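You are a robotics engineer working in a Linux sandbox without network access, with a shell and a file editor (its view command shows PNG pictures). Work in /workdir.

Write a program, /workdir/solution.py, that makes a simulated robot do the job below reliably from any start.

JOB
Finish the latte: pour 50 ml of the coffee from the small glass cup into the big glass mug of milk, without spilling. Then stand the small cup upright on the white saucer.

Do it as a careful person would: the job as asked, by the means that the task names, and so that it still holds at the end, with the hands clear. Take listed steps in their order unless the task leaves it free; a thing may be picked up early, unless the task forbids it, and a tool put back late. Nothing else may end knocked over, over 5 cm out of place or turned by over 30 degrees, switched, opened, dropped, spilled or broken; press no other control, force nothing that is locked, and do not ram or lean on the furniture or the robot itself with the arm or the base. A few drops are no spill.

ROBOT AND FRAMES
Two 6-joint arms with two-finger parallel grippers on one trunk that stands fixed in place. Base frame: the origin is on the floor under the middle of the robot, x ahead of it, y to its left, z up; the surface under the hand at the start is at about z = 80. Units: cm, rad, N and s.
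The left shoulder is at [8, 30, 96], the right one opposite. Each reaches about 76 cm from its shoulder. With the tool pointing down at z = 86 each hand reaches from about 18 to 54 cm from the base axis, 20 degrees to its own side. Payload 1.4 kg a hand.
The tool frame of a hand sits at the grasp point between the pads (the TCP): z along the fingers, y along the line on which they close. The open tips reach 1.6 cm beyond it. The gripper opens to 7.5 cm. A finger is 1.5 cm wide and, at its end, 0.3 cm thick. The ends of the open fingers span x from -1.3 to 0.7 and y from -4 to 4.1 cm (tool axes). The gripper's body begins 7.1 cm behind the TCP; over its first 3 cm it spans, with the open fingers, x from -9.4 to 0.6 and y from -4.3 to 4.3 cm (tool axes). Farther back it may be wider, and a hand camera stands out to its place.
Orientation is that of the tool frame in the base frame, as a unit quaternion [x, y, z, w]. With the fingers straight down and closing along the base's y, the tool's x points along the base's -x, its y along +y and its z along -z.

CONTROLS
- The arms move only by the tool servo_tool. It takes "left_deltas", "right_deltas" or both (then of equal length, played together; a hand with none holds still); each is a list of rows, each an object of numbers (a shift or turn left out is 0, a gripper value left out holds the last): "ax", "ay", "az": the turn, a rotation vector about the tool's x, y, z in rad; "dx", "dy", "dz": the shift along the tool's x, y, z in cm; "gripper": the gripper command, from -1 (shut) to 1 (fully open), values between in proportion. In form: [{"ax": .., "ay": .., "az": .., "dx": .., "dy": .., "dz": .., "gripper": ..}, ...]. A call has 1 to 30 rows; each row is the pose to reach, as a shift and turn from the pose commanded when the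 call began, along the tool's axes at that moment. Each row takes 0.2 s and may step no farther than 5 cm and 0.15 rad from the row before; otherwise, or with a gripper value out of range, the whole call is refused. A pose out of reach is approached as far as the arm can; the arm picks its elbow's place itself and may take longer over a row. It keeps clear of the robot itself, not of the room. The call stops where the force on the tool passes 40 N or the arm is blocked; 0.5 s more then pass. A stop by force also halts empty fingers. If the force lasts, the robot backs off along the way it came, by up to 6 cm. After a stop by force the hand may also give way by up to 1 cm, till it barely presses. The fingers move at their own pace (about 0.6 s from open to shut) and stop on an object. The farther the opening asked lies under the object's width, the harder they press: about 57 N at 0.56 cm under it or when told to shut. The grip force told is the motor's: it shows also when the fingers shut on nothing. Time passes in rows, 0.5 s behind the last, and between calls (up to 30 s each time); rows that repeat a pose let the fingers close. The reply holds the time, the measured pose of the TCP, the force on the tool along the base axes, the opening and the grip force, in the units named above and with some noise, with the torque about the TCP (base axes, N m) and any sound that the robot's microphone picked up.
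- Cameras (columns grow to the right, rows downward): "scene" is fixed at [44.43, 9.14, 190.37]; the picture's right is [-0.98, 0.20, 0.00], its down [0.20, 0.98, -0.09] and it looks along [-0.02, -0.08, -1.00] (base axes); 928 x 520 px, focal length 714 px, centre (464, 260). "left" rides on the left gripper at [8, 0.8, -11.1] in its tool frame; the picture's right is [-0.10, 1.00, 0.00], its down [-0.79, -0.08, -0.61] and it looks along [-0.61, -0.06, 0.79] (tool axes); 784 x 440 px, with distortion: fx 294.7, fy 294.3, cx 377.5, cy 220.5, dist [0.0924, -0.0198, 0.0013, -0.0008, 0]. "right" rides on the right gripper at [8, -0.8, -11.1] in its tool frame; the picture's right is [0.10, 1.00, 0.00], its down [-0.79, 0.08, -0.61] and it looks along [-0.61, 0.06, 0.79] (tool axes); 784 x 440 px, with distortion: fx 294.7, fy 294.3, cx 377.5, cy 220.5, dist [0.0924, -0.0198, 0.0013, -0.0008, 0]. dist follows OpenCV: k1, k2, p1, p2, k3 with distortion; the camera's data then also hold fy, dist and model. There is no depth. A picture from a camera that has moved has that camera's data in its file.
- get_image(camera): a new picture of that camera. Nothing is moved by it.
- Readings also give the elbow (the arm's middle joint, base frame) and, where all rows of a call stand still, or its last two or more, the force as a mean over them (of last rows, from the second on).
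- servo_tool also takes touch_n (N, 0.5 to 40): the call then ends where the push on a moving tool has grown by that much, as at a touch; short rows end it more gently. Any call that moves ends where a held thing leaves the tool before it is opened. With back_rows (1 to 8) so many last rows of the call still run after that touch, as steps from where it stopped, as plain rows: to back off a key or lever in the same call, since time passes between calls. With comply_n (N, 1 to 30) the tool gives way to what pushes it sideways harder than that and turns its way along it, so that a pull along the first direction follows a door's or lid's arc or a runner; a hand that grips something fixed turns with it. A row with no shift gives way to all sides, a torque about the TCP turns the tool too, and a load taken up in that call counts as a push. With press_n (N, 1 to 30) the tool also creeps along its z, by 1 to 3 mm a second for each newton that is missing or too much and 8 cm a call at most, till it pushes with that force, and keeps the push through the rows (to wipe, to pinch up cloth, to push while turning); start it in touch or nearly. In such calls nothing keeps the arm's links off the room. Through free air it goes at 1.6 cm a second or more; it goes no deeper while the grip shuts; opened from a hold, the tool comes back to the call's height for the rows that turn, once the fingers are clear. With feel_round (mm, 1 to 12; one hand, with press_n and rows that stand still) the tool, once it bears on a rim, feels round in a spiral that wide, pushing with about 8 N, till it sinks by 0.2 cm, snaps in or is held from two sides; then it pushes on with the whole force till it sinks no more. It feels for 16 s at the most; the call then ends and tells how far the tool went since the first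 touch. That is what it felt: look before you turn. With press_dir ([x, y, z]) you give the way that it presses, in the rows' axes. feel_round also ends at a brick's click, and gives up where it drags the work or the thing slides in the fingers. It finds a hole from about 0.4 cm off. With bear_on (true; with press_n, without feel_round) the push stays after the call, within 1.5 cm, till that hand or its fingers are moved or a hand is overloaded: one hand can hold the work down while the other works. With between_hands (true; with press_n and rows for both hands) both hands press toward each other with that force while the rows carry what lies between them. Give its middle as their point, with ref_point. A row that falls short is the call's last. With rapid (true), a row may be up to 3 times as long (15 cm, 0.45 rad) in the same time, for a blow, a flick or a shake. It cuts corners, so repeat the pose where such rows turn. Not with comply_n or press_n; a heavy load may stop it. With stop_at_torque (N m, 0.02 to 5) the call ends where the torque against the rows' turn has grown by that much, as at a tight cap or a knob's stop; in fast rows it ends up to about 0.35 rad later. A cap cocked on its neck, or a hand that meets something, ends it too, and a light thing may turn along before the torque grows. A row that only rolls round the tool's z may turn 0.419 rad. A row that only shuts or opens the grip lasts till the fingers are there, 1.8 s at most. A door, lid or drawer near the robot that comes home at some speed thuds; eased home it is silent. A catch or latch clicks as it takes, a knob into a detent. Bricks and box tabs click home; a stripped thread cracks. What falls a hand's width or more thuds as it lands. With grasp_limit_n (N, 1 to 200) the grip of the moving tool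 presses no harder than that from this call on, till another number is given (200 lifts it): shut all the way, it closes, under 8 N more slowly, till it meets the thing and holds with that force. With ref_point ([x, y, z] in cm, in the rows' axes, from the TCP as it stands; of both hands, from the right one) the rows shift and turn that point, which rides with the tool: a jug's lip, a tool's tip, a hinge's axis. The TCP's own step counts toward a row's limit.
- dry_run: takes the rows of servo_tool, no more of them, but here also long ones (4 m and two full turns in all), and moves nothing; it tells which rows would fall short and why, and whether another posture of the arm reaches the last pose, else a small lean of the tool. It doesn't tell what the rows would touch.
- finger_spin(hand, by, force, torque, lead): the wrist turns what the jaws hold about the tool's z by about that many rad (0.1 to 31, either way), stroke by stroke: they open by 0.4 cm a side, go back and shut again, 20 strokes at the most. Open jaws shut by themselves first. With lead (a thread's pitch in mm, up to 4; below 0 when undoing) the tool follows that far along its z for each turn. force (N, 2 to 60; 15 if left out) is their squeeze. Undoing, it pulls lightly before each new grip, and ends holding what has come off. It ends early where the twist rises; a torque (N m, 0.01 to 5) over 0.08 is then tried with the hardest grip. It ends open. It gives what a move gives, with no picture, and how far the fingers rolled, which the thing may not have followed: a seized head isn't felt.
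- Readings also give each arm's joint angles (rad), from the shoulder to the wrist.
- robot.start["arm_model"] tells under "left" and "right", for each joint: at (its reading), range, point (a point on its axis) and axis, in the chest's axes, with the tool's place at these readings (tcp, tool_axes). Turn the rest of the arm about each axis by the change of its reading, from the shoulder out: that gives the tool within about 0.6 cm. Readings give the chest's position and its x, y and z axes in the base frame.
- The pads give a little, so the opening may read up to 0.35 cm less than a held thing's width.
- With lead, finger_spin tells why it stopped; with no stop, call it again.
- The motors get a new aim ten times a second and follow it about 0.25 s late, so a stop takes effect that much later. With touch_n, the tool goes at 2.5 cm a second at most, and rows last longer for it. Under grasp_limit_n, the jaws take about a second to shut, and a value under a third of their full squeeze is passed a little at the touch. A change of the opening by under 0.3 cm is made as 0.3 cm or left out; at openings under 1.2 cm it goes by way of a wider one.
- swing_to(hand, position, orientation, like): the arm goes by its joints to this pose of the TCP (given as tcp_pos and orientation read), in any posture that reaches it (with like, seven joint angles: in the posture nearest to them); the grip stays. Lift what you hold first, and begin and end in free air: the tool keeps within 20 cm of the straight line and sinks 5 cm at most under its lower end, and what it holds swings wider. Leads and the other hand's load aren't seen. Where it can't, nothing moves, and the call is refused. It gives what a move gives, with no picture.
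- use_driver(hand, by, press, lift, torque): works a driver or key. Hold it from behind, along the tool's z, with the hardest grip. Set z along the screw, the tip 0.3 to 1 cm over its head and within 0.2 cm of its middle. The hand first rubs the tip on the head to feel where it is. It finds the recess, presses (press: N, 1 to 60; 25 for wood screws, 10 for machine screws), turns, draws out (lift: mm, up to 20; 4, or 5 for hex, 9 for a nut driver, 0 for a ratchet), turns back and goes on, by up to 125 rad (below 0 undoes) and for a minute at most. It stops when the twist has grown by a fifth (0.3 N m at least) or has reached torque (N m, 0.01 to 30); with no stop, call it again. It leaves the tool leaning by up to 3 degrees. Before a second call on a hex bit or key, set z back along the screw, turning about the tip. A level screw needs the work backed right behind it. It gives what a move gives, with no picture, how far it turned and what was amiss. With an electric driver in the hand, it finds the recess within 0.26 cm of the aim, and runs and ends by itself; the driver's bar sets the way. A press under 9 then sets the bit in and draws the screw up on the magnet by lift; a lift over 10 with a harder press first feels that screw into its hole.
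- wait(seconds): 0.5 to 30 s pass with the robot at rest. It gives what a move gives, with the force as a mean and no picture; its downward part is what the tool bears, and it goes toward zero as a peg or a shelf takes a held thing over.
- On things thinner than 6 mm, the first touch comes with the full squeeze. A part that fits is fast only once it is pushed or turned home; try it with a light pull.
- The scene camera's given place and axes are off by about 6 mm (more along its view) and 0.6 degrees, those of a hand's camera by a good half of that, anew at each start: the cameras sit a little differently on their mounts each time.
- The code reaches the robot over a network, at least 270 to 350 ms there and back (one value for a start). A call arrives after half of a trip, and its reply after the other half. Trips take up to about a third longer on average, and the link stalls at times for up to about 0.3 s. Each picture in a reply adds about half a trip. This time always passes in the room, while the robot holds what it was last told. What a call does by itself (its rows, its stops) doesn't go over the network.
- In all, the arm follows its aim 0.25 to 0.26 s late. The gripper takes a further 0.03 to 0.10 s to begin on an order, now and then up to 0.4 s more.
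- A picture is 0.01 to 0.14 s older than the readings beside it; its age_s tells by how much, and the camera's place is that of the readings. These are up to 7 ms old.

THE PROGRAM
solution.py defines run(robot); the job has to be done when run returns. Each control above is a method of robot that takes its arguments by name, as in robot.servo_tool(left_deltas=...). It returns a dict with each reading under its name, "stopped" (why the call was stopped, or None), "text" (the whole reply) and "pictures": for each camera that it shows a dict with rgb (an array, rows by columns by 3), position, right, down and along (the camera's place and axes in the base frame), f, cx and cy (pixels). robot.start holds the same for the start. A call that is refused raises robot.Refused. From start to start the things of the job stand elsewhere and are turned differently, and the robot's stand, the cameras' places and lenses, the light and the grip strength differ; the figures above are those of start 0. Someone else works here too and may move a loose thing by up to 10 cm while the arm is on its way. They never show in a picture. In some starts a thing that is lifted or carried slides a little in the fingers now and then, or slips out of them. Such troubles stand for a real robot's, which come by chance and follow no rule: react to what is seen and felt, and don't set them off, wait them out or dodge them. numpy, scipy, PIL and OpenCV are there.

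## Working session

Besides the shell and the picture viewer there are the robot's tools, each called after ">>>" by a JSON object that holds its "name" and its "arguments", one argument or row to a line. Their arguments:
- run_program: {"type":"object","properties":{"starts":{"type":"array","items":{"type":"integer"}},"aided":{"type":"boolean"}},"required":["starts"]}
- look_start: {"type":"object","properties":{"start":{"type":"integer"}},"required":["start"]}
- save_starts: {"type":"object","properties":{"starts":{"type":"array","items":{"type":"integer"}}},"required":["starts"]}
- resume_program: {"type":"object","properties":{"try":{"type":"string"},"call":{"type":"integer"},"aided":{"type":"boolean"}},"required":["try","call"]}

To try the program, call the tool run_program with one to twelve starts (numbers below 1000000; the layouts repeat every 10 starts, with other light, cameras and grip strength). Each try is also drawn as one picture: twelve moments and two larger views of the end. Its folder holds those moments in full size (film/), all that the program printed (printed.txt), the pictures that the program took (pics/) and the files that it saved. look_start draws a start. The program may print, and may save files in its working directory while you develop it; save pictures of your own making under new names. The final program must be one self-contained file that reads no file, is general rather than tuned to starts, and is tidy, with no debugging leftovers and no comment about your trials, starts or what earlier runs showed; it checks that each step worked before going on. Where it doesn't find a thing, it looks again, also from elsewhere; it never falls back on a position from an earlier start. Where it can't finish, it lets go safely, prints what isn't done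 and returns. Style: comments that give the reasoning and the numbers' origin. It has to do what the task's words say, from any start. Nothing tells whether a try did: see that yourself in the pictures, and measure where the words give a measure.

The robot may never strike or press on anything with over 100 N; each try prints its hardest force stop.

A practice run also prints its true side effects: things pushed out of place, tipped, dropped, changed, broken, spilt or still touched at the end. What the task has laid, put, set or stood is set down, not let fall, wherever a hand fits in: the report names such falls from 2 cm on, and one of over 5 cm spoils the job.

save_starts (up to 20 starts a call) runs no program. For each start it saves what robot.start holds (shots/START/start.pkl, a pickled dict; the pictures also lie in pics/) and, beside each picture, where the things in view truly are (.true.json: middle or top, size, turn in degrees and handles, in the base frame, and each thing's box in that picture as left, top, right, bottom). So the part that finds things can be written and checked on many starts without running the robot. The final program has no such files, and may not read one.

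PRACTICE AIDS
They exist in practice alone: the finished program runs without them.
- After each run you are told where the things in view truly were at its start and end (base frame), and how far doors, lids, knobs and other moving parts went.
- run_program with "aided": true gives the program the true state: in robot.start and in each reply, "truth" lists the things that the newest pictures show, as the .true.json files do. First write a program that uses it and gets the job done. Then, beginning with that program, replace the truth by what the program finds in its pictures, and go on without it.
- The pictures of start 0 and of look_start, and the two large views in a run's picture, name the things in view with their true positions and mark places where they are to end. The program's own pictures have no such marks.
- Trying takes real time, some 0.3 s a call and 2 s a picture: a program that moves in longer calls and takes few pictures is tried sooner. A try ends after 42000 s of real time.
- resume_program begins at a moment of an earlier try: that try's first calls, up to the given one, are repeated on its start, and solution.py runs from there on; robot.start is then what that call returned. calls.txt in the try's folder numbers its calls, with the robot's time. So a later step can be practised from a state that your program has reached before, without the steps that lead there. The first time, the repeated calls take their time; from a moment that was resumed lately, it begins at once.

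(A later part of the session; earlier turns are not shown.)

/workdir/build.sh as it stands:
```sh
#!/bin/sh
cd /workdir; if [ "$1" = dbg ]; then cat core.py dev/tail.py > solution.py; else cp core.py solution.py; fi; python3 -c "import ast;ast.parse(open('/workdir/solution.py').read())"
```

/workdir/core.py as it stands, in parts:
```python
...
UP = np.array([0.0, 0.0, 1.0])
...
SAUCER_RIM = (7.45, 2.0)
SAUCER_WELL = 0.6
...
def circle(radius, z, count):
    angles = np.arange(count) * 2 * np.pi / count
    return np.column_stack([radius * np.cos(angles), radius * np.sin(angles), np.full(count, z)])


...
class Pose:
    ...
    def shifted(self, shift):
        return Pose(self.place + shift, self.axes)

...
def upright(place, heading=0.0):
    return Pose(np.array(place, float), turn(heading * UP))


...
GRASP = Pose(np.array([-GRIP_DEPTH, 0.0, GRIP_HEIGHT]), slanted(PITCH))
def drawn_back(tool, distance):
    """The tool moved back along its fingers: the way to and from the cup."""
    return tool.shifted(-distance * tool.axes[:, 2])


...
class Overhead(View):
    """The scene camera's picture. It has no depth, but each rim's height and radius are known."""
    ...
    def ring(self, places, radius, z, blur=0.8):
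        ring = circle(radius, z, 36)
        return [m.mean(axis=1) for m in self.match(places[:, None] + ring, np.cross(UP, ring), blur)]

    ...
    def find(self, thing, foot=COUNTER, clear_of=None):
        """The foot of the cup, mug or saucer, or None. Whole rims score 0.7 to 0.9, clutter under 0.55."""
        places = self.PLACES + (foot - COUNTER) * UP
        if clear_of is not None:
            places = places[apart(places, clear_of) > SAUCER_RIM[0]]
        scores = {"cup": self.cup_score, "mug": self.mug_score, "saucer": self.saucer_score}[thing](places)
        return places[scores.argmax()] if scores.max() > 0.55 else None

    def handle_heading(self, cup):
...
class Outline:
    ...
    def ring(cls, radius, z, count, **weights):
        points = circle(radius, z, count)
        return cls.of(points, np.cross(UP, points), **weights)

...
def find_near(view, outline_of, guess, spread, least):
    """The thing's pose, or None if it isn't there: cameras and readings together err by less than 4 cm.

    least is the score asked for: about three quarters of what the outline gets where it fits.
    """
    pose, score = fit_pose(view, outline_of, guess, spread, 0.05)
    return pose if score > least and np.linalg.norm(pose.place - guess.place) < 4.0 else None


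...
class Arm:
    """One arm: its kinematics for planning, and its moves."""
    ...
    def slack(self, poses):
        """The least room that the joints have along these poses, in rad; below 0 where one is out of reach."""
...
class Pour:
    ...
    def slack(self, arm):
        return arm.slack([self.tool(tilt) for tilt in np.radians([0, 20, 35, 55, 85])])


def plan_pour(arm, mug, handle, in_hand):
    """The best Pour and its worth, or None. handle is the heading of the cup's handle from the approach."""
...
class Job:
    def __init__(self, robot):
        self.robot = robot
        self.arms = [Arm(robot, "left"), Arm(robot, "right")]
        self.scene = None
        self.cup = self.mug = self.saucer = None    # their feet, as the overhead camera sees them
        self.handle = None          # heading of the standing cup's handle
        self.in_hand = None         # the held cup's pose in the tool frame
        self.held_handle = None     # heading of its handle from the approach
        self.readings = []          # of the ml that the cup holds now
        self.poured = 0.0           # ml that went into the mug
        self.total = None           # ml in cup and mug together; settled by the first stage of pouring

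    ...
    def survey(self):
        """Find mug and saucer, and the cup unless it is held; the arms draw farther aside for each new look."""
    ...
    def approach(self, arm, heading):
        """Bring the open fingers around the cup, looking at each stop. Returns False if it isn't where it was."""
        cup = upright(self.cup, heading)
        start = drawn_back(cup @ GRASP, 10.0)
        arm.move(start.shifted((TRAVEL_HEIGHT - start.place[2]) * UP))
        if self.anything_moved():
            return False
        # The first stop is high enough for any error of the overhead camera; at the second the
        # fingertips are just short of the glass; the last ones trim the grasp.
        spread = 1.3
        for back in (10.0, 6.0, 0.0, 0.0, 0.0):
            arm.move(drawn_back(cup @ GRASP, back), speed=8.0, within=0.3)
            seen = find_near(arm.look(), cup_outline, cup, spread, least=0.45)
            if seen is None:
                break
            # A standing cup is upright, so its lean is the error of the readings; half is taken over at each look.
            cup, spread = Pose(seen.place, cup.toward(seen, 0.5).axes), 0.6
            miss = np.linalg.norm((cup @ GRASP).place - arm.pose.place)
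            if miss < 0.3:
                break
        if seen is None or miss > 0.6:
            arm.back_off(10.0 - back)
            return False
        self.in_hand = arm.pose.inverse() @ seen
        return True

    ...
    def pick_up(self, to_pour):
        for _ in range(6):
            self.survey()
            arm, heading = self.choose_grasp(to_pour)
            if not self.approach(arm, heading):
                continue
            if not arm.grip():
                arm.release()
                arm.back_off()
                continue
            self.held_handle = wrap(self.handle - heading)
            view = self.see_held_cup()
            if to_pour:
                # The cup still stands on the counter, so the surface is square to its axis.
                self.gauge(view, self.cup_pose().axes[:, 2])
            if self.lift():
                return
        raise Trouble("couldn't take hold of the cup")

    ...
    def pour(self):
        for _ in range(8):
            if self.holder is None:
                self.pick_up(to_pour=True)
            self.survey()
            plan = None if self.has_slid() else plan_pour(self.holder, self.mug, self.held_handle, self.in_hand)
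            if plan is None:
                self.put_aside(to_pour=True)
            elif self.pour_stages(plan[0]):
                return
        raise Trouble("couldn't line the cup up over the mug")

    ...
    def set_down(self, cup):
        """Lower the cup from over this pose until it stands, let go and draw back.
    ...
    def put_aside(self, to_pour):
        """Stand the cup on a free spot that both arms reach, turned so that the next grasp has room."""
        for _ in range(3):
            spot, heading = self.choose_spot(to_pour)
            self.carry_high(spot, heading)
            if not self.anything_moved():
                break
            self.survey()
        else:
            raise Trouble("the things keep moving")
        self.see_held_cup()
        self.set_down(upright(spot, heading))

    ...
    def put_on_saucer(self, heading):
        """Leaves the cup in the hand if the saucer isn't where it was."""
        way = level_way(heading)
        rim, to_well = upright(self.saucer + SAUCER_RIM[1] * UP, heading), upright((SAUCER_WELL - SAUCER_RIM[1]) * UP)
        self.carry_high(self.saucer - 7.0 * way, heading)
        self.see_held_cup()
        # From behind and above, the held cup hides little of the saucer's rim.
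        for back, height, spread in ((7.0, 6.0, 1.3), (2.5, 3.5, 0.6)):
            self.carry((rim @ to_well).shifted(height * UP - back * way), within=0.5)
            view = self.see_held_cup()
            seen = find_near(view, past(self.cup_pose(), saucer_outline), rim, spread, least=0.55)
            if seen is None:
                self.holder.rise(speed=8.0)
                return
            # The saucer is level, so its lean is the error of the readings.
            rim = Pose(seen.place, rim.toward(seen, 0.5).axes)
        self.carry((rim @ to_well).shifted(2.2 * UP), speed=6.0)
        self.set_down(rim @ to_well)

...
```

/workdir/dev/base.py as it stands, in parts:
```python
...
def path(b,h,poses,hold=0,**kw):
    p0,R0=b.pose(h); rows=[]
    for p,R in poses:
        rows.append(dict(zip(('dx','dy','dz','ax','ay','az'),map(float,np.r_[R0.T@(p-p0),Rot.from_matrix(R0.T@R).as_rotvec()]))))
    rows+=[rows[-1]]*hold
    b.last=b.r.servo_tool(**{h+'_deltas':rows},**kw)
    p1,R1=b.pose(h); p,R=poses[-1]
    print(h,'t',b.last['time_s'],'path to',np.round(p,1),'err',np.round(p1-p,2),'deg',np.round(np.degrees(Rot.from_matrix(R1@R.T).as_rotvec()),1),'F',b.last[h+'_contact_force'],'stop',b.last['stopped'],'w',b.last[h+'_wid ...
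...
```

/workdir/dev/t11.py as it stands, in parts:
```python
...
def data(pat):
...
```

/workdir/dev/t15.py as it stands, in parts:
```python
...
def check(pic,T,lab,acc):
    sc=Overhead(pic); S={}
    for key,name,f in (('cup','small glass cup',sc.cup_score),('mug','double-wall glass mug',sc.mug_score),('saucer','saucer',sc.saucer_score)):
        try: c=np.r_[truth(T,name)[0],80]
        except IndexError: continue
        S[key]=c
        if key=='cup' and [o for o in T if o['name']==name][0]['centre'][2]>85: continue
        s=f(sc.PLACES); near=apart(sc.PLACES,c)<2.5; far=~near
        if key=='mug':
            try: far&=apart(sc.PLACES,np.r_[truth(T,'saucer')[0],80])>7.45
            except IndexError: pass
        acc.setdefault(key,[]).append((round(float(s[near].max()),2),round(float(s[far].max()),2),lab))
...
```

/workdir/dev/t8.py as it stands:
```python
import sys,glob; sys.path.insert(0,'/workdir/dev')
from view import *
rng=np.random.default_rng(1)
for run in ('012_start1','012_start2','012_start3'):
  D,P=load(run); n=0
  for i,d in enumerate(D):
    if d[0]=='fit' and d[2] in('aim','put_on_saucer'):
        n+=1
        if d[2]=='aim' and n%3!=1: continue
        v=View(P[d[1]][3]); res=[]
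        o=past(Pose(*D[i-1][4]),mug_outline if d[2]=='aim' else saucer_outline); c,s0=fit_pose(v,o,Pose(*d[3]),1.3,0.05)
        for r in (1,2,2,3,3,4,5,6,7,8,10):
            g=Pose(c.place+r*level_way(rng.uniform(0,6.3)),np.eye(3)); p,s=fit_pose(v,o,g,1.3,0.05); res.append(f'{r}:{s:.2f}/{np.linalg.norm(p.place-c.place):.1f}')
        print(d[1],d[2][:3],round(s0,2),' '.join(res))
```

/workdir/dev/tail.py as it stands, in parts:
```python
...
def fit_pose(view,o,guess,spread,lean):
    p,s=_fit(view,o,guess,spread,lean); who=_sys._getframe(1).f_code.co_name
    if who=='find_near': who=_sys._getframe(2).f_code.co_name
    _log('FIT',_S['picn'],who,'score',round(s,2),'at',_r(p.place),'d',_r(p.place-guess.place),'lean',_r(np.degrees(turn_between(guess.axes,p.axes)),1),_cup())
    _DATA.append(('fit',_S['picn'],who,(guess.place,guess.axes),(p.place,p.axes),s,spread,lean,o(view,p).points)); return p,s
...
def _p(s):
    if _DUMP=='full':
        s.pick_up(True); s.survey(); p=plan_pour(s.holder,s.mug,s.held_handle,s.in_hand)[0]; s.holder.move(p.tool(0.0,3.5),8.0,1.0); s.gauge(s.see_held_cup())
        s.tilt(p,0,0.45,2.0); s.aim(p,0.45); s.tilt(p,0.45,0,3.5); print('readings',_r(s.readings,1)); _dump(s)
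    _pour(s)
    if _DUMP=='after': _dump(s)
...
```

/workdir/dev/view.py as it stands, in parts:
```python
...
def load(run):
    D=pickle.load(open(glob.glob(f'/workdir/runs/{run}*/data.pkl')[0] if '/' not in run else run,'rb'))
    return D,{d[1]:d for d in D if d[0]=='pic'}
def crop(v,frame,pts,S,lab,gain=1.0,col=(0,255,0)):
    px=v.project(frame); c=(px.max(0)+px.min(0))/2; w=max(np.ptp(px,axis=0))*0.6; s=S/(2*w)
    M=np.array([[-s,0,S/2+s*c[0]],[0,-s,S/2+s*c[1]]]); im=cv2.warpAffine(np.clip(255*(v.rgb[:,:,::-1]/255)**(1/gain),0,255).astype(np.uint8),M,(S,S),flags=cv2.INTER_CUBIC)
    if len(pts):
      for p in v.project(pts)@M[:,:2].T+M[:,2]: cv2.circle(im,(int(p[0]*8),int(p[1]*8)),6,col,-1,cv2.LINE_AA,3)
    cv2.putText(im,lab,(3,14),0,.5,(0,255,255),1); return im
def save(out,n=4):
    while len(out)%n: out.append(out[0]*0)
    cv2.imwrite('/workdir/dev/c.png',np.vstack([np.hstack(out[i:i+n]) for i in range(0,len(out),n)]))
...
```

```bash
cd /workdir; sed -i 's/near=apart(sc.PLACES,c)<2.5/near=apart(sc.PLACES,c)<4.5/' dev/t15.py; python3 dev/t15.py 011,012,013,014,015
```

```text
cup 43 median 0.78 
  weakest [(0.67, 0.41, '012_start1:115'), (0.69, 0.46, '015_start27:7'), (0.69, 0.47, '014_start27:7'), (0.7, 0.32, '011_start0:112'), (0.7, 0.46, '014_start27:5'), (0.7, 0.46, '015_start27:5'), (0.71, 0.4, '012_start2:116')] 
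  false [(0.85, 0.52, '012_start3:5'), (0.84, 0.52, '012_start3:7'), (0.77, 0.52, '012_start3:70'), (0.85, 0.51, '015_start16:7')]
mug 70 median 0.73 
  weakest [(-0.0, 0.36, '012_start3:45'), (0.18, 0.24, '012_start1:45'), (0.26, 0.39, '012_start2:54'), (0.44, 0.25, '011_start0:54'), (0.61, 0.27, '015_start16:22'), (0.62, 0.36, '012_start3:27'), (0.66, 0.22, '012_start1:115')] 
  false [(0.68, 0.4, '012_start2:116'), (0.71, 0.39, '012_start2:5'), (0.26, 0.39, '012_start2:54'), (0.69, 0.39, '012_start2:58')]
saucer 70 median 0.88 
  weakest [(0.83, 0.19, '011_start0:76'), (0.84, 0.15, '011_start0:112'), (0.84, 0.15, '012_start1:115'), (0.84, 0.16, '012_start1:45'), (0.84, 0.16, '012_start1:7'), (0.84, 0.17, '011_start0:57'), (0.84, 0.17, '012_start1:24')] 
  false [(0.89, 0.33, '014_start27:27'), (0.88, 0.31, '013_start5:7'), (0.88, 0.29, '012_start3:7'), (0.88, 0.29, '013_start5:20')]
```

```bash
cd /workdir; python3 - <<'E'
s=open('core.py').read()
def rep(a,b):
    global s
    assert s.count(a)==1,(s.count(a),a); s=s.replace(a,b)
rep('''        """The foot of the cup, mug or saucer, or None. Whole rims score 0.7 to 0.9, clutter under 0.55."""
''','''        """The foot of the cup, mug or saucer, or None.

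        Whole rims score 0.65 to 0.9. Clutter gets up to 0.4, and 0.5 on the cup's small ring.
        """
''')
rep('''        scores = {"cup": self.cup_score, "mug": self.mug_score, "saucer": self.saucer_score}[thing](places)
        return places[scores.argmax()] if scores.max() > 0.55 else None
''','''        score_of, least = {"cup": (self.cup_score, 0.58), "mug": (self.mug_score, 0.48),
                           "saucer": (self.saucer_score, 0.48)}[thing]
        scores = score_of(places)
        return places[scores.argmax()] if scores.max() > least else None
''')
rep('''    """The thing's pose, or None if it isn't there: cameras and readings together err by less than 4 cm.

    least is the score asked for: about three quarters of what the outline gets where it fits.
    """
    pose, score = fit_pose(view, outline_of, guess, spread, 0.05)
    return pose if score > least and np.linalg.norm(pose.place - guess.place) < 4.0 else None
''','''    """The thing's pose, or None if it isn't there: cameras and readings together err by less than 4.5 cm.

    least is the score asked for: about two thirds of what the outline gets where it fits.
    """
    for width in (spread, 1.8 * spread):
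        pose, score = fit_pose(view, outline_of, guess, width, 0.05)
        if score > least and np.linalg.norm(pose.place - guess.place) < 4.5:
            return pose
    return None
''')
rep('''        self.in_hand = None         # the held cup's pose in the tool frame
''','''        self.offset = np.zeros(3)   # from a place as seen from overhead to that place in the holder's readings
        self.in_hand = None         # the held cup's pose in the tool frame
''')
rep('''            # A standing cup is upright, so its lean''','''            if back == 10.0:
                self.offset = seen.place - self.cup
            # A standing cup is upright, so its lean''')
rep('''plan_pour(self.holder, self.mug, self.held_handle, self.in_hand)''','''plan_pour(self.holder, self.mug + self.offset, self.held_handle, self.in_hand)''')
rep('''        rim, to_well = upright(self.saucer + SAUCER_RIM[1] * UP, heading), upright((SAUCER_WELL - SAUCER_RIM[1]) * UP)
''','''        rim = upright(self.saucer + self.offset + SAUCER_RIM[1] * UP, heading)
        to_well = upright((SAUCER_WELL - SAUCER_RIM[1]) * UP)
''')
rep('''        self.set_down(upright(spot, heading))''','''        self.set_down(upright(spot + self.offset, heading))''')
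rep('''        for _ in range(6):
            self.survey()
            arm, heading''','''        for _ in range(10):
            self.survey()
            arm, heading''')
open('core.py','w').write(s)
E
grep -n "mug_outline\|least" dev/t8.py | head; sed -i 's/p=plan_pour(s.holder,s.mug,/p=plan_pour(s.holder,s.mug+s.offset,/' dev/tail.py; ./build.sh dbg; cat dev/sum.py
```

```text
11:        o=past(Pose(*D[i-1][4]),mug_outline if d[2]=='aim' else saucer_outline); c,s0=fit_pose(v,o,Pose(*d[3]),1.3,0.05)
"""short summary of runs' logs"""
import sys,glob,re
for run in sys.argv[1].split(','):
  for d in sorted(glob.glob(f'/workdir/runs/{run}*')):
    L=open(d+'/log.txt').read().splitlines(); print('==',d.split('/')[-1],L[-1].split()[0],'s')
    sc={}
    for l in L:
        m=re.search(r'FIT \d+ (\w+) score ([\d.]+)',l)
        if m: sc.setdefault(m[1],[]).append(float(m[2]))
    print('  scores',{k:(len(v),min(v),max(v)) for k,v in sc.items()})
    print('  ',' | '.join(re.sub(r'[\[\]\(\)\',]','',l.split('CHOOSE_GRASP ')[1]) for l in L if 'CHOOSE_GRASP' in l))
    print('   levels',' '.join(l.split()[2]+':'+l.split()[3] for l in L if 'LEVEL' in l))
    for l in L:
        m=re.search(r'TILT.* ([\d.]+)->([\d.]+) reached',l)
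        if m and float(m[2])>35: print('  ',l.strip()[:170])
        if 'stopped' in l or 'left the' in l: print('  ',l.strip()[:220])
    H=[eval(l.split('SEE_HELD_CUP ')[1]) for l in L if 'SEE_HELD_CUP' in l]
    if H: print('   tcp in cup x',min(h[1][0] for h in H),max(h[1][0] for h in H),'z',min(h[1][2] for h in H),max(h[1][2] for h in H),'rot',max(max(map(abs,h[3])) for h in H))
    print('   set_down steps',''.join('.' if 'set_down' in l and 'back_off' not in l and 'release' not in l else '|' if 'release' in l else '' for l in L),'surveys',sum('SURVEY' in l for l in L))
```

>>> {"name": "run_program", "arguments": {
  "starts": [6,7,8,9],
  "aided": true
}}

```text
start 6: the program ran to its end; ended at 255 s after 116 calls; force stops 0; side effects: none; picture: runs/016_start6/film.png
truly, at the start (base frame, cm): small glass cup middle [42.7, 10.4, 83.8], turned 118.0 degrees; double-wall glass mug middle [58.3, 20.1, 85.2], turned -59.0 degrees; saucer middle [58.8, -11.1, 81.0], turned -120.0 degrees; steam machine brew button middle [63.8, 49.7, 103.1], slid to -0.0 (shut 0.0, open 0.2); steam machine drip tray middle [64.2, 53.3, 82.8], turned -55.0 degrees; steam wand middle [67.1, 50.8, 94.0], turned to 0.0 degrees (shut 0.0, open 72.0); folding cup shelf middle [60.1, 57.9, 94.5], turned to 92.0 degrees (shut 0.0, open 92.0); cup size dial middle [63.2, 49.5, 106.3], turned to -50.0 degrees (shut -50.0, open 50.0); decaf coffee capsule middle [77.4, -36.6, 81.8], turned 55.0 degrees; dark coffee capsule middle [78.3, -27.1, 81.8], turned -38.0 degrees; steam machine power switch middle [74.2, 53.2, 87.3], turned to 22.0 degrees (shut -22.0, open 22.0); milk thermometer middle [77.9, 34.0, 81.2], turned 103.0 degrees; mild coffee capsule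 middle [82.7, -31.9, 81.8], turned 104.0 degrees; decaf coffee capsule middle [82.3, -36.8, 81.8], turned -180.0 degrees; dark coffee capsule middle [82.8, -27.5, 81.8], turned 62.0 degrees; wooden capsule tray middle [82.5, -34.5, 80.9], turned -93.0 degrees
truly, at the end (base frame, cm): small glass cup middle [58.2, -11.3, 84.4], turned -161.0 degrees; double-wall glass mug middle [58.3, 20.1, 85.2], turned -59.0 degrees; saucer middle [58.8, -11.1, 81.0], turned -120.0 degrees; cup size dial middle [63.2, 49.5, 106.3], turned to -50.0 degrees (shut -50.0, open 50.0); steam machine brew button middle [63.8, 49.7, 103.1], slid to -0.0 (shut 0.0, open 0.2); folding cup shelf middle [60.1, 57.9, 94.5], turned to 92.0 degrees (shut 0.0, open 92.0); used vanilla coffee capsule middle [61.7, 43.7, 81.4], turned -86.0 degrees; steam wand middle [67.1, 50.8, 94.0], turned to 0.0 degrees (shut 0.0, open 72.0); steam machine drip tray middle [64.2, 53.3, 82.8], turned -55.0 degrees; steam machine capsule lid middle [67.7, 55.8, 110.5], turned to -0.0 degrees (shut 0.0, open 100.0)
truly, parts that move: steam machine brew button slides from 0 (shut) to 2 (open) mm: -0 at the start, -0 to -0 on the way, -0 at the end; steam wand turns from 0 (shut) to 72 (open) degrees: 0 at the start, 0 to 0 on the way, 0 at the end; folding cup shelf turns from 0 (shut) to 92 (open) degrees: 92 at the start, 92 to 92 on the way, 92 at the end; cup size dial turns from -50 (shut) to 50 (open) degrees: -50 at the start, -50 to -50 on the way, -50 at the end; steam machine power switch turns from -22 (shut) to 22 (open) degrees: 22 at the start, 22 to 22 on the way, 22 at the end; frother button slides from 0 (shut) to 2 (open) mm: -0 at the start, -0 to -0 on the way, -0 at the end; milk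 spout turns from 0 (shut) to 75 (open) degrees: 0 at the start, 0 to 0 on the way, 0 at the end; froth dial turns from -60 (shut) to 60 (open) degrees: 60 at the start, 60 to 60 on the way, 60 at the end
30.0 ml poured, 39.1 ml left in the cup
48.6 ml poured, 20.5 ml left in the cup

start 7: the program ran to its end; ended at 239 s after 106 calls; force stops 0; side effects: none; picture: runs/016_start7/film.png
truly, at the start (base frame, cm): small glass cup middle [34.7, 5.9, 83.8], turned -121.0 degrees; double-wall glass mug middle [59.5, 3.9, 85.2], turned 120.0 degrees; saucer middle [57.5, -19.5, 81.0], turned 104.0 degrees; used vanilla coffee capsule middle [61.7, 38.7, 81.4], turned -86.0 degrees; steam machine drip tray middle [64.2, 48.3, 82.8], turned -55.0 degrees; folding cup shelf middle [60.1, 52.9, 94.5], turned to 92.0 degrees (shut 0.0, open 92.0); steam machine brew button middle [63.8, 44.7, 103.1], slid to -0.0 (shut 0.0, open 0.2); steam wand middle [67.1, 45.8, 94.0], turned to 0.0 degrees (shut 0.0, open 72.0); cup size dial middle [63.2, 44.5, 106.3], turned to -50.0 degrees (shut -50.0, open 50.0); dark coffee capsule middle [78.3, -32.1, 81.8], turned -38.0 degrees; steam machine power switch middle [74.2, 48.2, 87.3], turned to 22.0 degrees (shut -22.0, open 22.0); decaf coffee capsule middle [77.4, -41.6, 81.8], turned 55.0 degrees; steam machine capsule lid middle [67.7, 50.8, 110.5], turned to -0.0 degrees (shut 0.0, open 100.0); milk thermometer middle [77.9, 29.0, 81.2], turned 103.0 degrees; dark coffee capsule middle [82.8, -32.5, 81.8], turned 62.0 degrees; mild coffee capsule middle [82.7, -36.9, 81.8], turned 104.0 degrees
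truly, at the end (base frame, cm): small glass cup middle [59.3, -19.8, 84.4], turned -12.0 degrees; double-wall glass mug middle [59.5, 3.9, 85.2], turned 120.0 degrees; saucer middle [57.5, -19.5, 81.0], turned 104.0 degrees; folding cup shelf middle [60.1, 52.9, 94.5], turned to 92.0 degrees (shut 0.0, open 92.0); cup size dial middle [63.2, 44.5, 106.3], turned to -50.0 degrees (shut -50.0, open 50.0); steam machine brew button middle [63.8, 44.7, 103.1], slid to -0.0 (shut 0.0, open 0.2); used vanilla coffee capsule middle [61.7, 38.7, 81.4], turned -86.0 degrees; steam wand middle [67.1, 45.8, 94.0], turned to 0.0 degrees (shut 0.0, open 72.0); steam machine drip tray middle [64.2, 48.3, 82.8], turned -55.0 degrees; steam machine capsule lid middle [67.7, 50.8, 110.5], turned to -0.0 degrees (shut 0.0, open 100.0)
truly, parts that move: folding cup shelf turns from 0 (shut) to 92 (open) degrees: 92 at the start, 92 to 92 on the way, 92 at the end; steam machine brew button slides from 0 (shut) to 2 (open) mm: -0 at the start, -0 to -0 on the way, -0 at the end; steam wand turns from 0 (shut) to 72 (open) degrees: 0 at the start, 0 to 0 on the way, 0 at the end; cup size dial turns from -50 (shut) to 50 (open) degrees: -50 at the start, -50 to -50 on the way, -50 at the end; steam machine power switch turns from -22 (shut) to 22 (open) degrees: 22 at the start, 22 to 22 on the way, 22 at the end; steam machine capsule lid turns from 0 (shut) to 100 (open) degrees: -0 at the start, -0 to -0 on the way, -0 at the end; milk spout turns from 0 (shut) to 75 (open) degrees: 0 at the start, 0 to 0 on the way, 0 at the end; froth dial turns from -60 (shut) to 60 (open) degrees: 60 at the start, 60 to 60 on the way, 60 at the end
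35.7 ml poured, 33.8 ml left in the cup
49.6 ml poured, 19.9 ml left in the cup

start 8: the program ran to its end; ended at 161 s after 74 calls; force stops 0; side effects: none; picture: runs/016_start8/film.png
truly, at the start (base frame, cm): small glass cup middle [34.1, 21.6, 83.8], turned 170.0 degrees; double-wall glass mug middle [52.0, 25.1, 85.2], turned 155.0 degrees; saucer middle [55.8, -12.1, 81.0], turned 15.0 degrees; used vanilla coffee capsule middle [51.7, 43.7, 81.4], turned -86.0 degrees; steam wand middle [57.1, 50.8, 94.0], turned to 0.0 degrees (shut 0.0, open 72.0); steam machine drip tray middle [54.2, 53.3, 82.8], turned -55.0 degrees; steam machine brew button middle [53.8, 49.7, 103.1], slid to -0.0 (shut 0.0, open 0.2); decaf coffee capsule middle [67.4, -36.6, 81.8], turned 55.0 degrees; cup size dial middle [53.2, 49.5, 106.3], turned to -50.0 degrees (shut -50.0, open 50.0); dark coffee capsule middle [68.3, -27.1, 81.8], turned -38.0 degrees; folding cup shelf middle [50.1, 57.9, 94.5], turned to 92.0 degrees (shut 0.0, open 92.0); milk thermometer middle [67.9, 34.0, 81.2], turned 103.0 degrees; steam machine power switch middle [64.2, 53.2, 87.3], turned to 22.0 degrees (shut -22.0, open 22.0); mild coffee capsule middle [72.7, -31.9, 81.8], turned 104.0 degrees; decaf coffee capsule middle [72.3, -36.8, 81.8], turned -180.0 degrees; dark coffee capsule middle [72.8, -27.5, 81.8], turned 62.0 degrees
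truly, at the end (base frame, cm): small glass cup middle [54.9, -11.8, 84.4], turned 152.0 degrees; double-wall glass mug middle [52.0, 25.1, 85.2], turned 156.0 degrees; saucer middle [55.8, -12.1, 81.0], turned 15.0 degrees; cup size dial middle [53.2, 49.5, 106.3], turned to -50.0 degrees (shut -50.0, open 50.0); steam machine brew button middle [53.8, 49.7, 103.1], slid to -0.0 (shut 0.0, open 0.2); folding cup shelf middle [50.1, 57.9, 94.5], turned to 92.0 degrees (shut 0.0, open 92.0); used vanilla coffee capsule middle [51.7, 43.7, 81.4], turned -86.0 degrees; steam wand middle [57.1, 50.8, 94.0], turned to 0.0 degrees (shut 0.0, open 72.0); steam machine drip tray middle [54.2, 53.3, 82.8], turned -55.0 degrees; steam machine power switch middle [64.2, 53.2, 87.3], turned to 22.0 degrees (shut -22.0, open 22.0); decaf coffee capsule middle [67.4, -36.6, 81.8], turned 55.0 degrees; steam espresso machine middle [66.4, 61.8, 95.6], turned -55.0 degrees; dark coffee capsule middle [68.3, -27.1, 81.8], turned -38.0 degrees; milk thermometer middle [67.9, 34.0, 81.2], turned 103.0 degrees; vanilla coffee capsule middle [72.2, -41.9, 81.8], turned 105.0 degrees; decaf coffee capsule middle [72.3, -36.8, 81.8], turned -180.0 degrees
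truly, parts that move: steam wand turns from 0 (shut) to 72 (open) degrees: 0 at the start, 0 to 0 on the way, 0 at the end; steam machine brew button slides from 0 (shut) to 2 (open) mm: -0 at the start, -0 to -0 on the way, -0 at the end; cup size dial turns from -50 (shut) to 50 (open) degrees: -50 at the start, -50 to -50 on the way, -50 at the end; folding cup shelf turns from 0 (shut) to 92 (open) degrees: 92 at the start, 92 to 92 on the way, 92 at the end; steam machine power switch turns from -22 (shut) to 22 (open) degrees: 22 at the start, 22 to 22 on the way, 22 at the end; frother button slides from 0 (shut) to 2 (open) mm: -0 at the start, -0 to -0 on the way, -0 at the end; milk spout turns from 0 (shut) to 75 (open) degrees: 0 at the start, 0 to 0 on the way, 0 at the end; froth dial turns from -60 (shut) to 60 (open) degrees: 60 at the start, 60 to 60 on the way, 60 at the end
31.5 ml poured, 37.7 ml left in the cup
52.7 ml poured, 16.4 ml left in the cup

start 9: the program ran to its end; ended at 225 s after 105 calls; force stops 0; side effects: none; picture: runs/016_start9/film.png
truly, at the start (base frame, cm): small glass cup middle [42.0, 9.4, 83.8], turned 99.0 degrees; double-wall glass mug middle [58.1, 27.3, 85.2], turned 39.0 degrees; saucer middle [62.4, -14.9, 81.0], turned 20.0 degrees; steam machine drip tray middle [64.2, 53.3, 82.8], turned -55.0 degrees; steam wand middle [67.1, 50.8, 94.0], turned to 0.0 degrees (shut 0.0, open 72.0); folding cup shelf middle [60.1, 57.9, 94.5], turned to 92.0 degrees (shut 0.0, open 92.0); decaf coffee capsule middle [77.4, -36.6, 81.8], turned 55.0 degrees; dark coffee capsule middle [78.3, -27.1, 81.8], turned -38.0 degrees; steam machine power switch middle [74.2, 53.2, 87.3], turned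 to 22.0 degrees (shut -22.0, open 22.0); milk thermometer middle [77.9, 34.0, 81.2], turned 103.0 degrees; mild coffee capsule middle [82.7, -31.9, 81.8], turned 104.0 degrees; decaf coffee capsule middle [82.3, -36.8, 81.8], turned -180.0 degrees; dark coffee capsule middle [82.8, -27.5, 81.8], turned 62.0 degrees; wooden capsule tray middle [82.5, -34.5, 80.9], turned -93.0 degrees; vanilla coffee capsule middle [82.2, -41.9, 81.8], turned 105.0 degrees
truly, at the end (base frame, cm): small glass cup middle [61.6, -14.9, 84.4], turned -174.0 degrees; double-wall glass mug middle [58.1, 27.3, 85.2], turned 39.0 degrees; saucer middle [62.4, -14.9, 81.0], turned 20.0 degrees; cup size dial middle [63.2, 49.5, 106.3], turned to -50.0 degrees (shut -50.0, open 50.0); steam machine brew button middle [63.8, 49.7, 103.1], slid to -0.0 (shut 0.0, open 0.2); folding cup shelf middle [60.1, 57.9, 94.5], turned to 92.0 degrees (shut 0.0, open 92.0); used vanilla coffee capsule middle [61.7, 43.7, 81.4], turned -86.0 degrees; steam wand middle [67.1, 50.8, 94.0], turned to 0.0 degrees (shut 0.0, open 72.0); steam machine drip tray middle [64.2, 53.3, 82.8], turned -55.0 degrees; steam machine capsule lid middle [67.7, 55.8, 110.5], turned to -0.0 degrees (shut 0.0, open 100.0)
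truly, parts that move: steam wand turns from 0 (shut) to 72 (open) degrees: 0 at the start, 0 to 0 on the way, 0 at the end; folding cup shelf turns from 0 (shut) to 92 (open) degrees: 92 at the start, 92 to 92 on the way, 92 at the end; steam machine power switch turns from -22 (shut) to 22 (open) degrees: 22 at the start, 22 to 22 on the way, 22 at the end; milk spout turns from 0 (shut) to 75 (open) degrees: 0 at the start, 0 to 0 on the way, 0 at the end; froth dial turns from -60 (shut) to 60 (open) degrees: 60 at the start, 60 to 60 on the way, 60 at the end; latte machine capsule lid turns from 0 (shut) to 85 (open) degrees: -0 at the start, -0 to -0 on the way, -0 at the end; steam machine brew button slides from 0 (shut) to 2 (open) mm: -0 at the start, -0 to -0 on the way, -0 at the end; cup size dial turns from -50 (shut) to 50 (open) degrees: -50 at the start, -50 to -50 on the way, -50 at the end
30.2 ml poured, 39.4 ml left in the cup
50.2 ml poured, 19.3 ml left in the cup
```

```bash
cd /workdir; python3 dev/sum.py 016
```

```text
== 016_start6 254.6 s
  scores {'approach': (9, 0.61, 0.73), 'see_held_cup': (20, 0.56, 0.7), 'aim': (2, 0.65, 0.65), 'put_on_saucer': (2, 0.85, 0.86)}
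   left -74 handle rel -175 | right 35 handle rel 175
   levels 27:69.1 35:65.4 37:70.4 40:39.1 42:40.4 44:35.5 46:40.7 49:20.6 51:20.5 53:19.9
   83.5 TILT heading 21 skew 45 26.0->64.4 reached 63.4 lip-mug [0.34, 0.01, 3.68]
   106.3 TILT heading 21 skew 45 26.0->74.9 reached 73.9 lip-mug [0.23, -0.12, 2.87]
   tcp in cup x -0.11 0.18 z 3.36 3.7 rot 1.5
   set_down steps .........|......| surveys 7
== 016_start7 238.1 s
  scores {'approach': (6, 0.65, 0.74), 'see_held_cup': (20, 0.54, 0.72), 'aim': (2, 0.63, 0.64), 'put_on_saucer': (2, 0.74, 0.78)}
   left -95 handle rel -22 | right 16 handle rel -22
   levels 19:69.5 26:69.5 28:71.6 31:33.0 33:34.6 35:33.8 37:33.6 40:19.9 42:20.9 44:16.5
   72.9 TILT heading 4 skew 53 26.0->64.2 reached 64.0 lip-mug [0.11, -0.02, 4.56]
   95.2 TILT heading 4 skew 53 26.0->71.9 reached 71.7 lip-mug [0.32, -0.11, 4.6]
   tcp in cup x -0.26 -0.1 z 3.1 3.64 rot 1.5
   set_down steps ........|......| surveys 7
== 016_start8 160.7 s
  scores {'approach': (5, 0.45, 0.69), 'see_held_cup': (15, 0.57, 0.69), 'aim': (2, 0.6, 0.64), 'put_on_saucer': (2, 0.81, 0.82)}
   left -23 handle rel -172
   levels 22:69.1 30:67.6 32:71.2 35:37.7 37:37.6 39:37.8 41:37.9 44:16.4 46:16.3 48:16.8
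   70.9 TILT heading 24 skew 45 26.0->64.4 reached 63.6 lip-mug [0.27, 0.13, 4.02]
   93.0 TILT heading 24 skew 45 26.0->74.2 reached 73.7 lip-mug [0.35, -0.11, 3.47]
   tcp in cup x -0.59 -0.25 z 3.2 3.25 rot 1.2
   set_down steps ......| surveys 4
== 016_start9 224.1 s
  scores {'approach': (7, 0.63, 0.72), 'see_held_cup': (20, 0.55, 0.72), 'aim': (2, 0.62, 0.63), 'put_on_saucer': (2, 0.84, 0.84)}
   left -70 handle rel 175 | right 19 handle rel 173
   levels 18:69.5 26:69.9 28:68.9 31:39.4 33:40.4 35:39.2 37:40.3 40:18.6 42:19.3 44:20.2
   70.0 TILT heading 25 skew 45 26.0->64.2 reached 63.7 lip-mug [0.27, -0.06, 3.97]
   91.9 TILT heading 25 skew 45 26.0->74.6 reached 73.6 lip-mug [0.45, 0.04, 3.33]
   tcp in cup x -0.34 0.13 z 3.28 3.42 rot 2.3
   set_down steps ........|......| surveys 7
```

View /workdir/runs/016_start8/film.png

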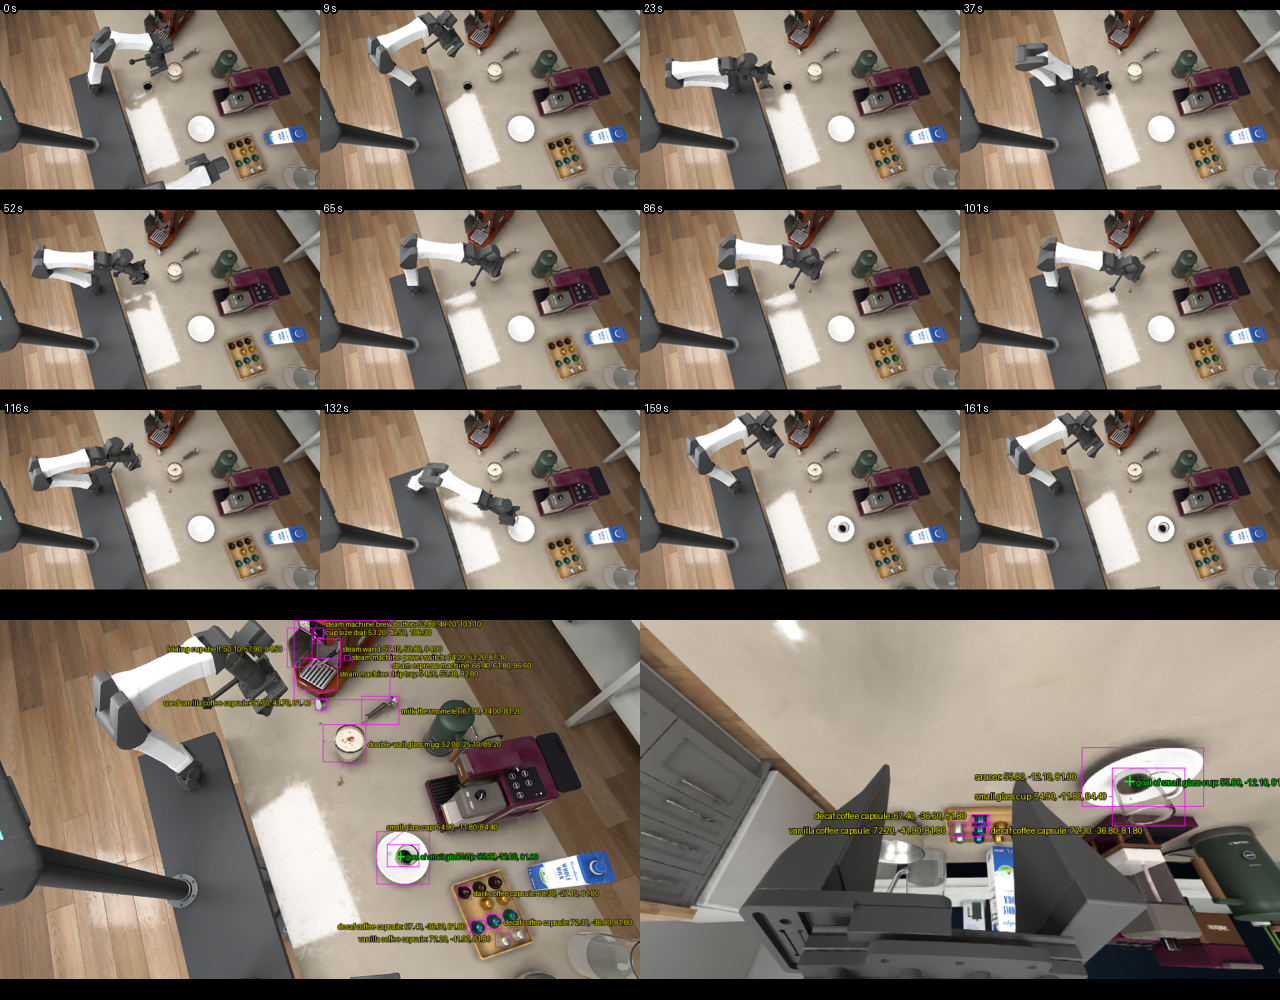

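```bash
cd /workdir; cat dev/stain.py; python3 dev/stain.py 016
```

```text
import sys; sys.path.insert(0,'/workdir/dev')
from view import *
from base import truth
out=[]
for run in sys.argv[1].split(','):
    D,P=load(run); S=[d for d in D if d[0]=='pic' and d[2]=='scene']
    for d in (S[0],S[-1]):
        v=Overhead(d[3]); m=v.find('mug',clear_of=v.find('saucer'))
        if m is None: m=last
        last=m
        out.append(crop(v,m+circle(13,3,12),[],320 if ',' in sys.argv[1] else 640,f'{run} {d[1]}'))
save(out,4 if ',' in sys.argv[1] else 2)
```

View /workdir/dev/c.png

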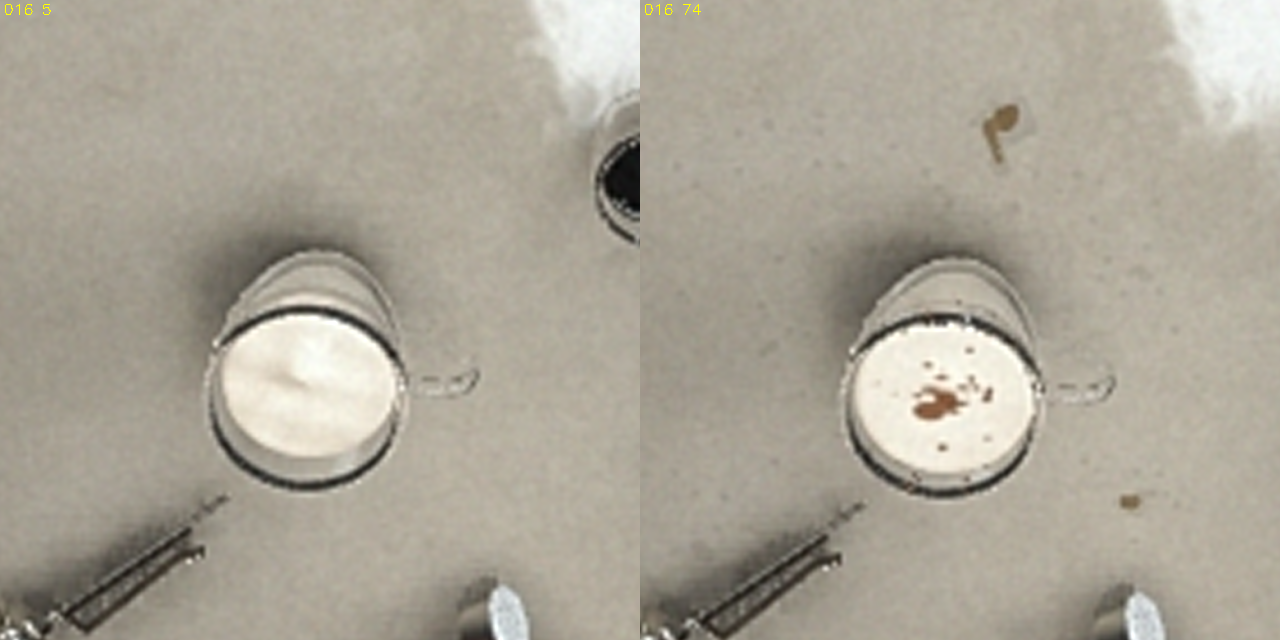

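```bash
cd /workdir; cat > dev/stain.py <<'E'
import sys,glob; sys.path.insert(0,'/workdir/dev')
from view import *
out=[]
for run in sys.argv[1].split(','):
  for f in sorted(glob.glob(f'/workdir/runs/{run}*/data.pkl')):
    D,P=load(f); S=[d for d in D if d[0]=='pic' and d[2]=='scene']
    d=S[-1]; v=Overhead(d[3]); m=v.find('mug',clear_of=v.find('saucer'))
    out.append(crop(v,m+circle(15,3,12),[],400,f.split('/')[-2]))
save(out,4)
E
python3 dev/stain.py 016
```

```text
(no output)
```

View /workdir/dev/c.png

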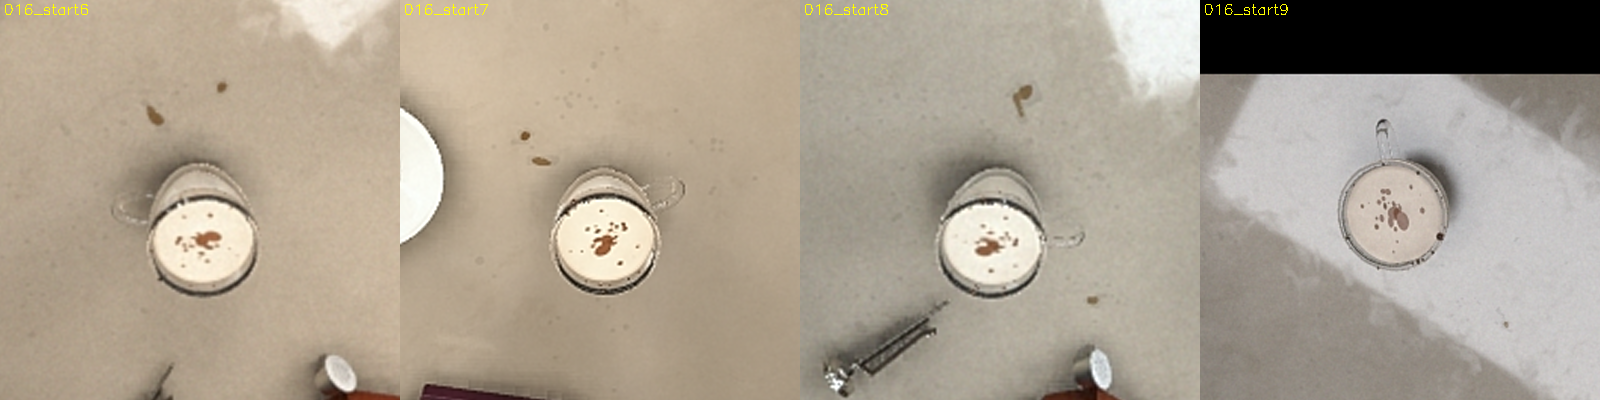

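```bash
cd /workdir; grep -E "approach" runs/016_start8/log.txt | cut -c1-200; sed -n 1,60p dev/view.py
```

```text
  16.4 # 6 left 13 move<approach<pick_up [27.82, 23.67, 98.45] w 7.5 0.0 F [1.1, 1.0, 2.6] 
  21.8 # 8 left 9 move<approach<pick_up [27.8, 23.78, 96.44] w 7.5 0.0 F [0.6, -1.1, 2.1] 
  23.1 # 9 left 7 move<approach<pick_up [27.8, 23.77, 95.76] w 7.5 0.1 F [-0.1, -1.3, 2.2] 
  24.2 # 10 left 7 move<approach<pick_up [27.8, 23.77, 95.75] w 7.5 0.1 F [0.8, -1.4, 1.6] 
  25.5 # 11 left 7 move<approach<pick_up [27.98, 23.83, 95.42] w 7.5 0.0 F [0.2, -2.1, 3.7] 
  25.5 FIT 12 approach score 0.45 at [35.88, 21.51, 80.07] d [0.38, 0.81, 0.07] lean [-0.2, -1.4, -0.0] [([34.1, 21.6, 83.8], 170.0, 0)]
  25.5 FIT 12 approach score 0.45 at [35.77, 21.56, 80.09] d [0.27, 0.86, 0.09] lean [0.0, -0.8, -0.0] [([34.1, 21.6, 83.8], 170.0, 0)]
  29.9 # 13 left 9 move<approach<pick_up [31.29, 23.39, 86.98] w 7.5 0.1 F [-0.2, -1.4, 2.4] 
  29.9 FIT 14 approach score 0.63 at [35.31, 21.46, 80.16] d [-0.47, -0.09, 0.07] lean [-1.4, -0.8, -0.0] [([34.1, 21.6, 83.8], 170.0, 0)]
  33.1 # 15 left 6 move<approach<pick_up [34.49, 21.6, 83.05] w 7.5 0.0 F [-2.0, 1.4, 2.7] 
  34.4 # 16 left 2 move<approach<pick_up [35.23, 21.68, 83.56] w 7.5 0.1 F [-3.7, 0.3, -0.5] 
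  34.4 FIT 17 approach score 0.68 at [35.12, 21.28, 80.14] d [-0.19, -0.19, -0.03] lean [0.3, 1.4, -0.0] [([34.1, 21.6, 83.8], 170.0, 0)]
  36.7 # 18 left 2 move<approach<pick_up [34.96, 21.41, 83.38] w 7.5 0.1 F [0.4, 0.7, -3.0] 
  36.7 FIT 19 approach score 0.69 at [35.11, 21.21, 80.14] d [-0.01, -0.07, -0.0] lean [0.2, 0.7, -0.0] [([34.1, 21.6, 83.8], 170.0, 0)]
"""view.py RUN level|cup|rim [pic numbers] -> dev/c.png"""
import sys,pickle,glob; sys.path.insert(0,'/workdir')
from core import *
def load(run):
    D=pickle.load(open(glob.glob(f'/workdir/runs/{run}*/data.pkl')[0] if '/' not in run else run,'rb'))
    return D,{d[1]:d for d in D if d[0]=='pic'}
def crop(v,frame,pts,S,lab,gain=1.0,col=(0,255,0)):
    px=v.project(frame); c=(px.max(0)+px.min(0))/2; w=max(np.ptp(px,axis=0))*0.6; s=S/(2*w)
    M=np.array([[-s,0,S/2+s*c[0]],[0,-s,S/2+s*c[1]]]); im=cv2.warpAffine(np.clip(255*(v.rgb[:,:,::-1]/255)**(1/gain),0,255).astype(np.uint8),M,(S,S),flags=cv2.INTER_CUBIC)
    if len(pts):
      for p in v.project(pts)@M[:,:2].T+M[:,2]: cv2.circle(im,(int(p[0]*8),int(p[1]*8)),6,col,-1,cv2.LINE_AA,3)
    cv2.putText(im,lab,(3,14),0,.5,(0,255,255),1); return im
def save(out,n=4):
    while len(out)%n: out.append(out[0]*0)
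    cv2.imwrite('/workdir/dev/c.png',np.vstack([np.hstack(out[i:i+n]) for i in range(0,len(out),n)]))
def level_of(vol):
    L=np.arange(1.0,7.6,0.02); return np.interp(vol,[volume_under(l) for l in L],L)
CUPBOX=np.vstack([circle(r,z,24) for r,z in GLASS])
if __name__=='__main__':
    out=[]; kind=sys.argv[2]; only=[int(a) for a in sys.argv[3:]]
    for run in sys.argv[1].split(','):
      D,P=load(run)
      for d in D:
        if only and d[1] not in only: continue
        if d[0]=='level' and kind=='level':
            v=View(P[d[1]][3]); c=Pose(*d[2]); pts=[]
            if d[4] is not None: l=level_of(d[4]); pts=c.at(circle(bowl_radius(l),l,16))
            out.append(crop(v,c.at(CUPBOX),pts,320,f'{run} {d[1]} {d[4] or -1:.1f}',1.6))
        if d[0]=='fit' and kind=='cup' and d[2] in('approach','see_held_cup'):
            v=View(P[d[1]][3]); c=Pose(*d[4]); out.append(crop(v,c.at(CUPBOX),c.at(cup_outline(v,c).points),320,f'{run} {d[1]} {d[5]:.2f}'))
        if d[0]=='fit' and kind=='rim' and d[2] not in('approach','see_held_cup'):
            v=View(P[d[1]][3]); c=Pose(*d[4]); pts=c.at(d[8]) if len(d)>8 else c.at(circle(*(MUG_RIM if d[2]=='aim' else SAUCER_RIM),48))
            out.append(crop(v,np.vstack([pts,pts.mean(0)+1.4*(pts-pts.mean(0))]),pts,320,f'{run} {d[1]} {d[5]:.2f}'))
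    save(out)
```

```bash
cd /workdir; cat > dev/t18.py <<'E'
import sys; sys.path.insert(0,'/workdir/dev')
from view import *
class R: start=pickle.load(open('/workdir/shots/8/start.pkl','rb'))
a=Arm(R,'left'); print(a.limits, a.base)
cup=upright([35.5,20.7,80],np.radians(-23)); g=cup@GRASP
for back,up in ((10,0),(9,0),(8,0),(7,0),(6,0),(6,2),(6,3.5),(6,5),(10,6),(7,3),(5,4)):
    p=drawn_back(g,back).shifted(up*UP); print(back,up,np.round(p.place,1),round(a.slack([p]),3))
D,P=load('016_start8'); 
cv2.imwrite('/workdir/dev/c.png',np.hstack([np.array(P[k][3]['rgb'])[::-1,::-1,::-1] for k in (12,14)]))
E
python3 dev/t18.py; sed -n 8,11p runs/016_start8/calls.txt | cut -c1-600
```

```text
[[-2.58309  3.01942]
 [-1.53589  2.05949]
 [ 0.03491  3.05433]
 [-1.53589  1.53589]
 [ 0.03491  3.10669]
 [-2.05949  2.05949]] [ 5.99 30.01 91.93]
10 0 [27.9 23.9 89.3] 0.129
9 0 [28.7 23.6 88.7] 0.12
8 0 [29.4 23.3 88.1] 0.114
7 0 [30.1 23.  87.5] 0.111
6 0 [30.9 22.7 86.9] 0.112
6 2 [30.9 22.7 88.9] 0.176
6 3.5 [30.9 22.7 90.4] 0.227
6 5 [30.9 22.7 91.9] 0.28
10 6 [27.9 23.9 95.3] 0.364
7 3 [30.1 23.  90.5] 0.214
5 4 [31.6 22.3 90.3] 0.241
8 21.8 s servo_tool
9 23.1 s servo_tool
10 24.2 s servo_tool
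11 25.5 s servo_tool
```

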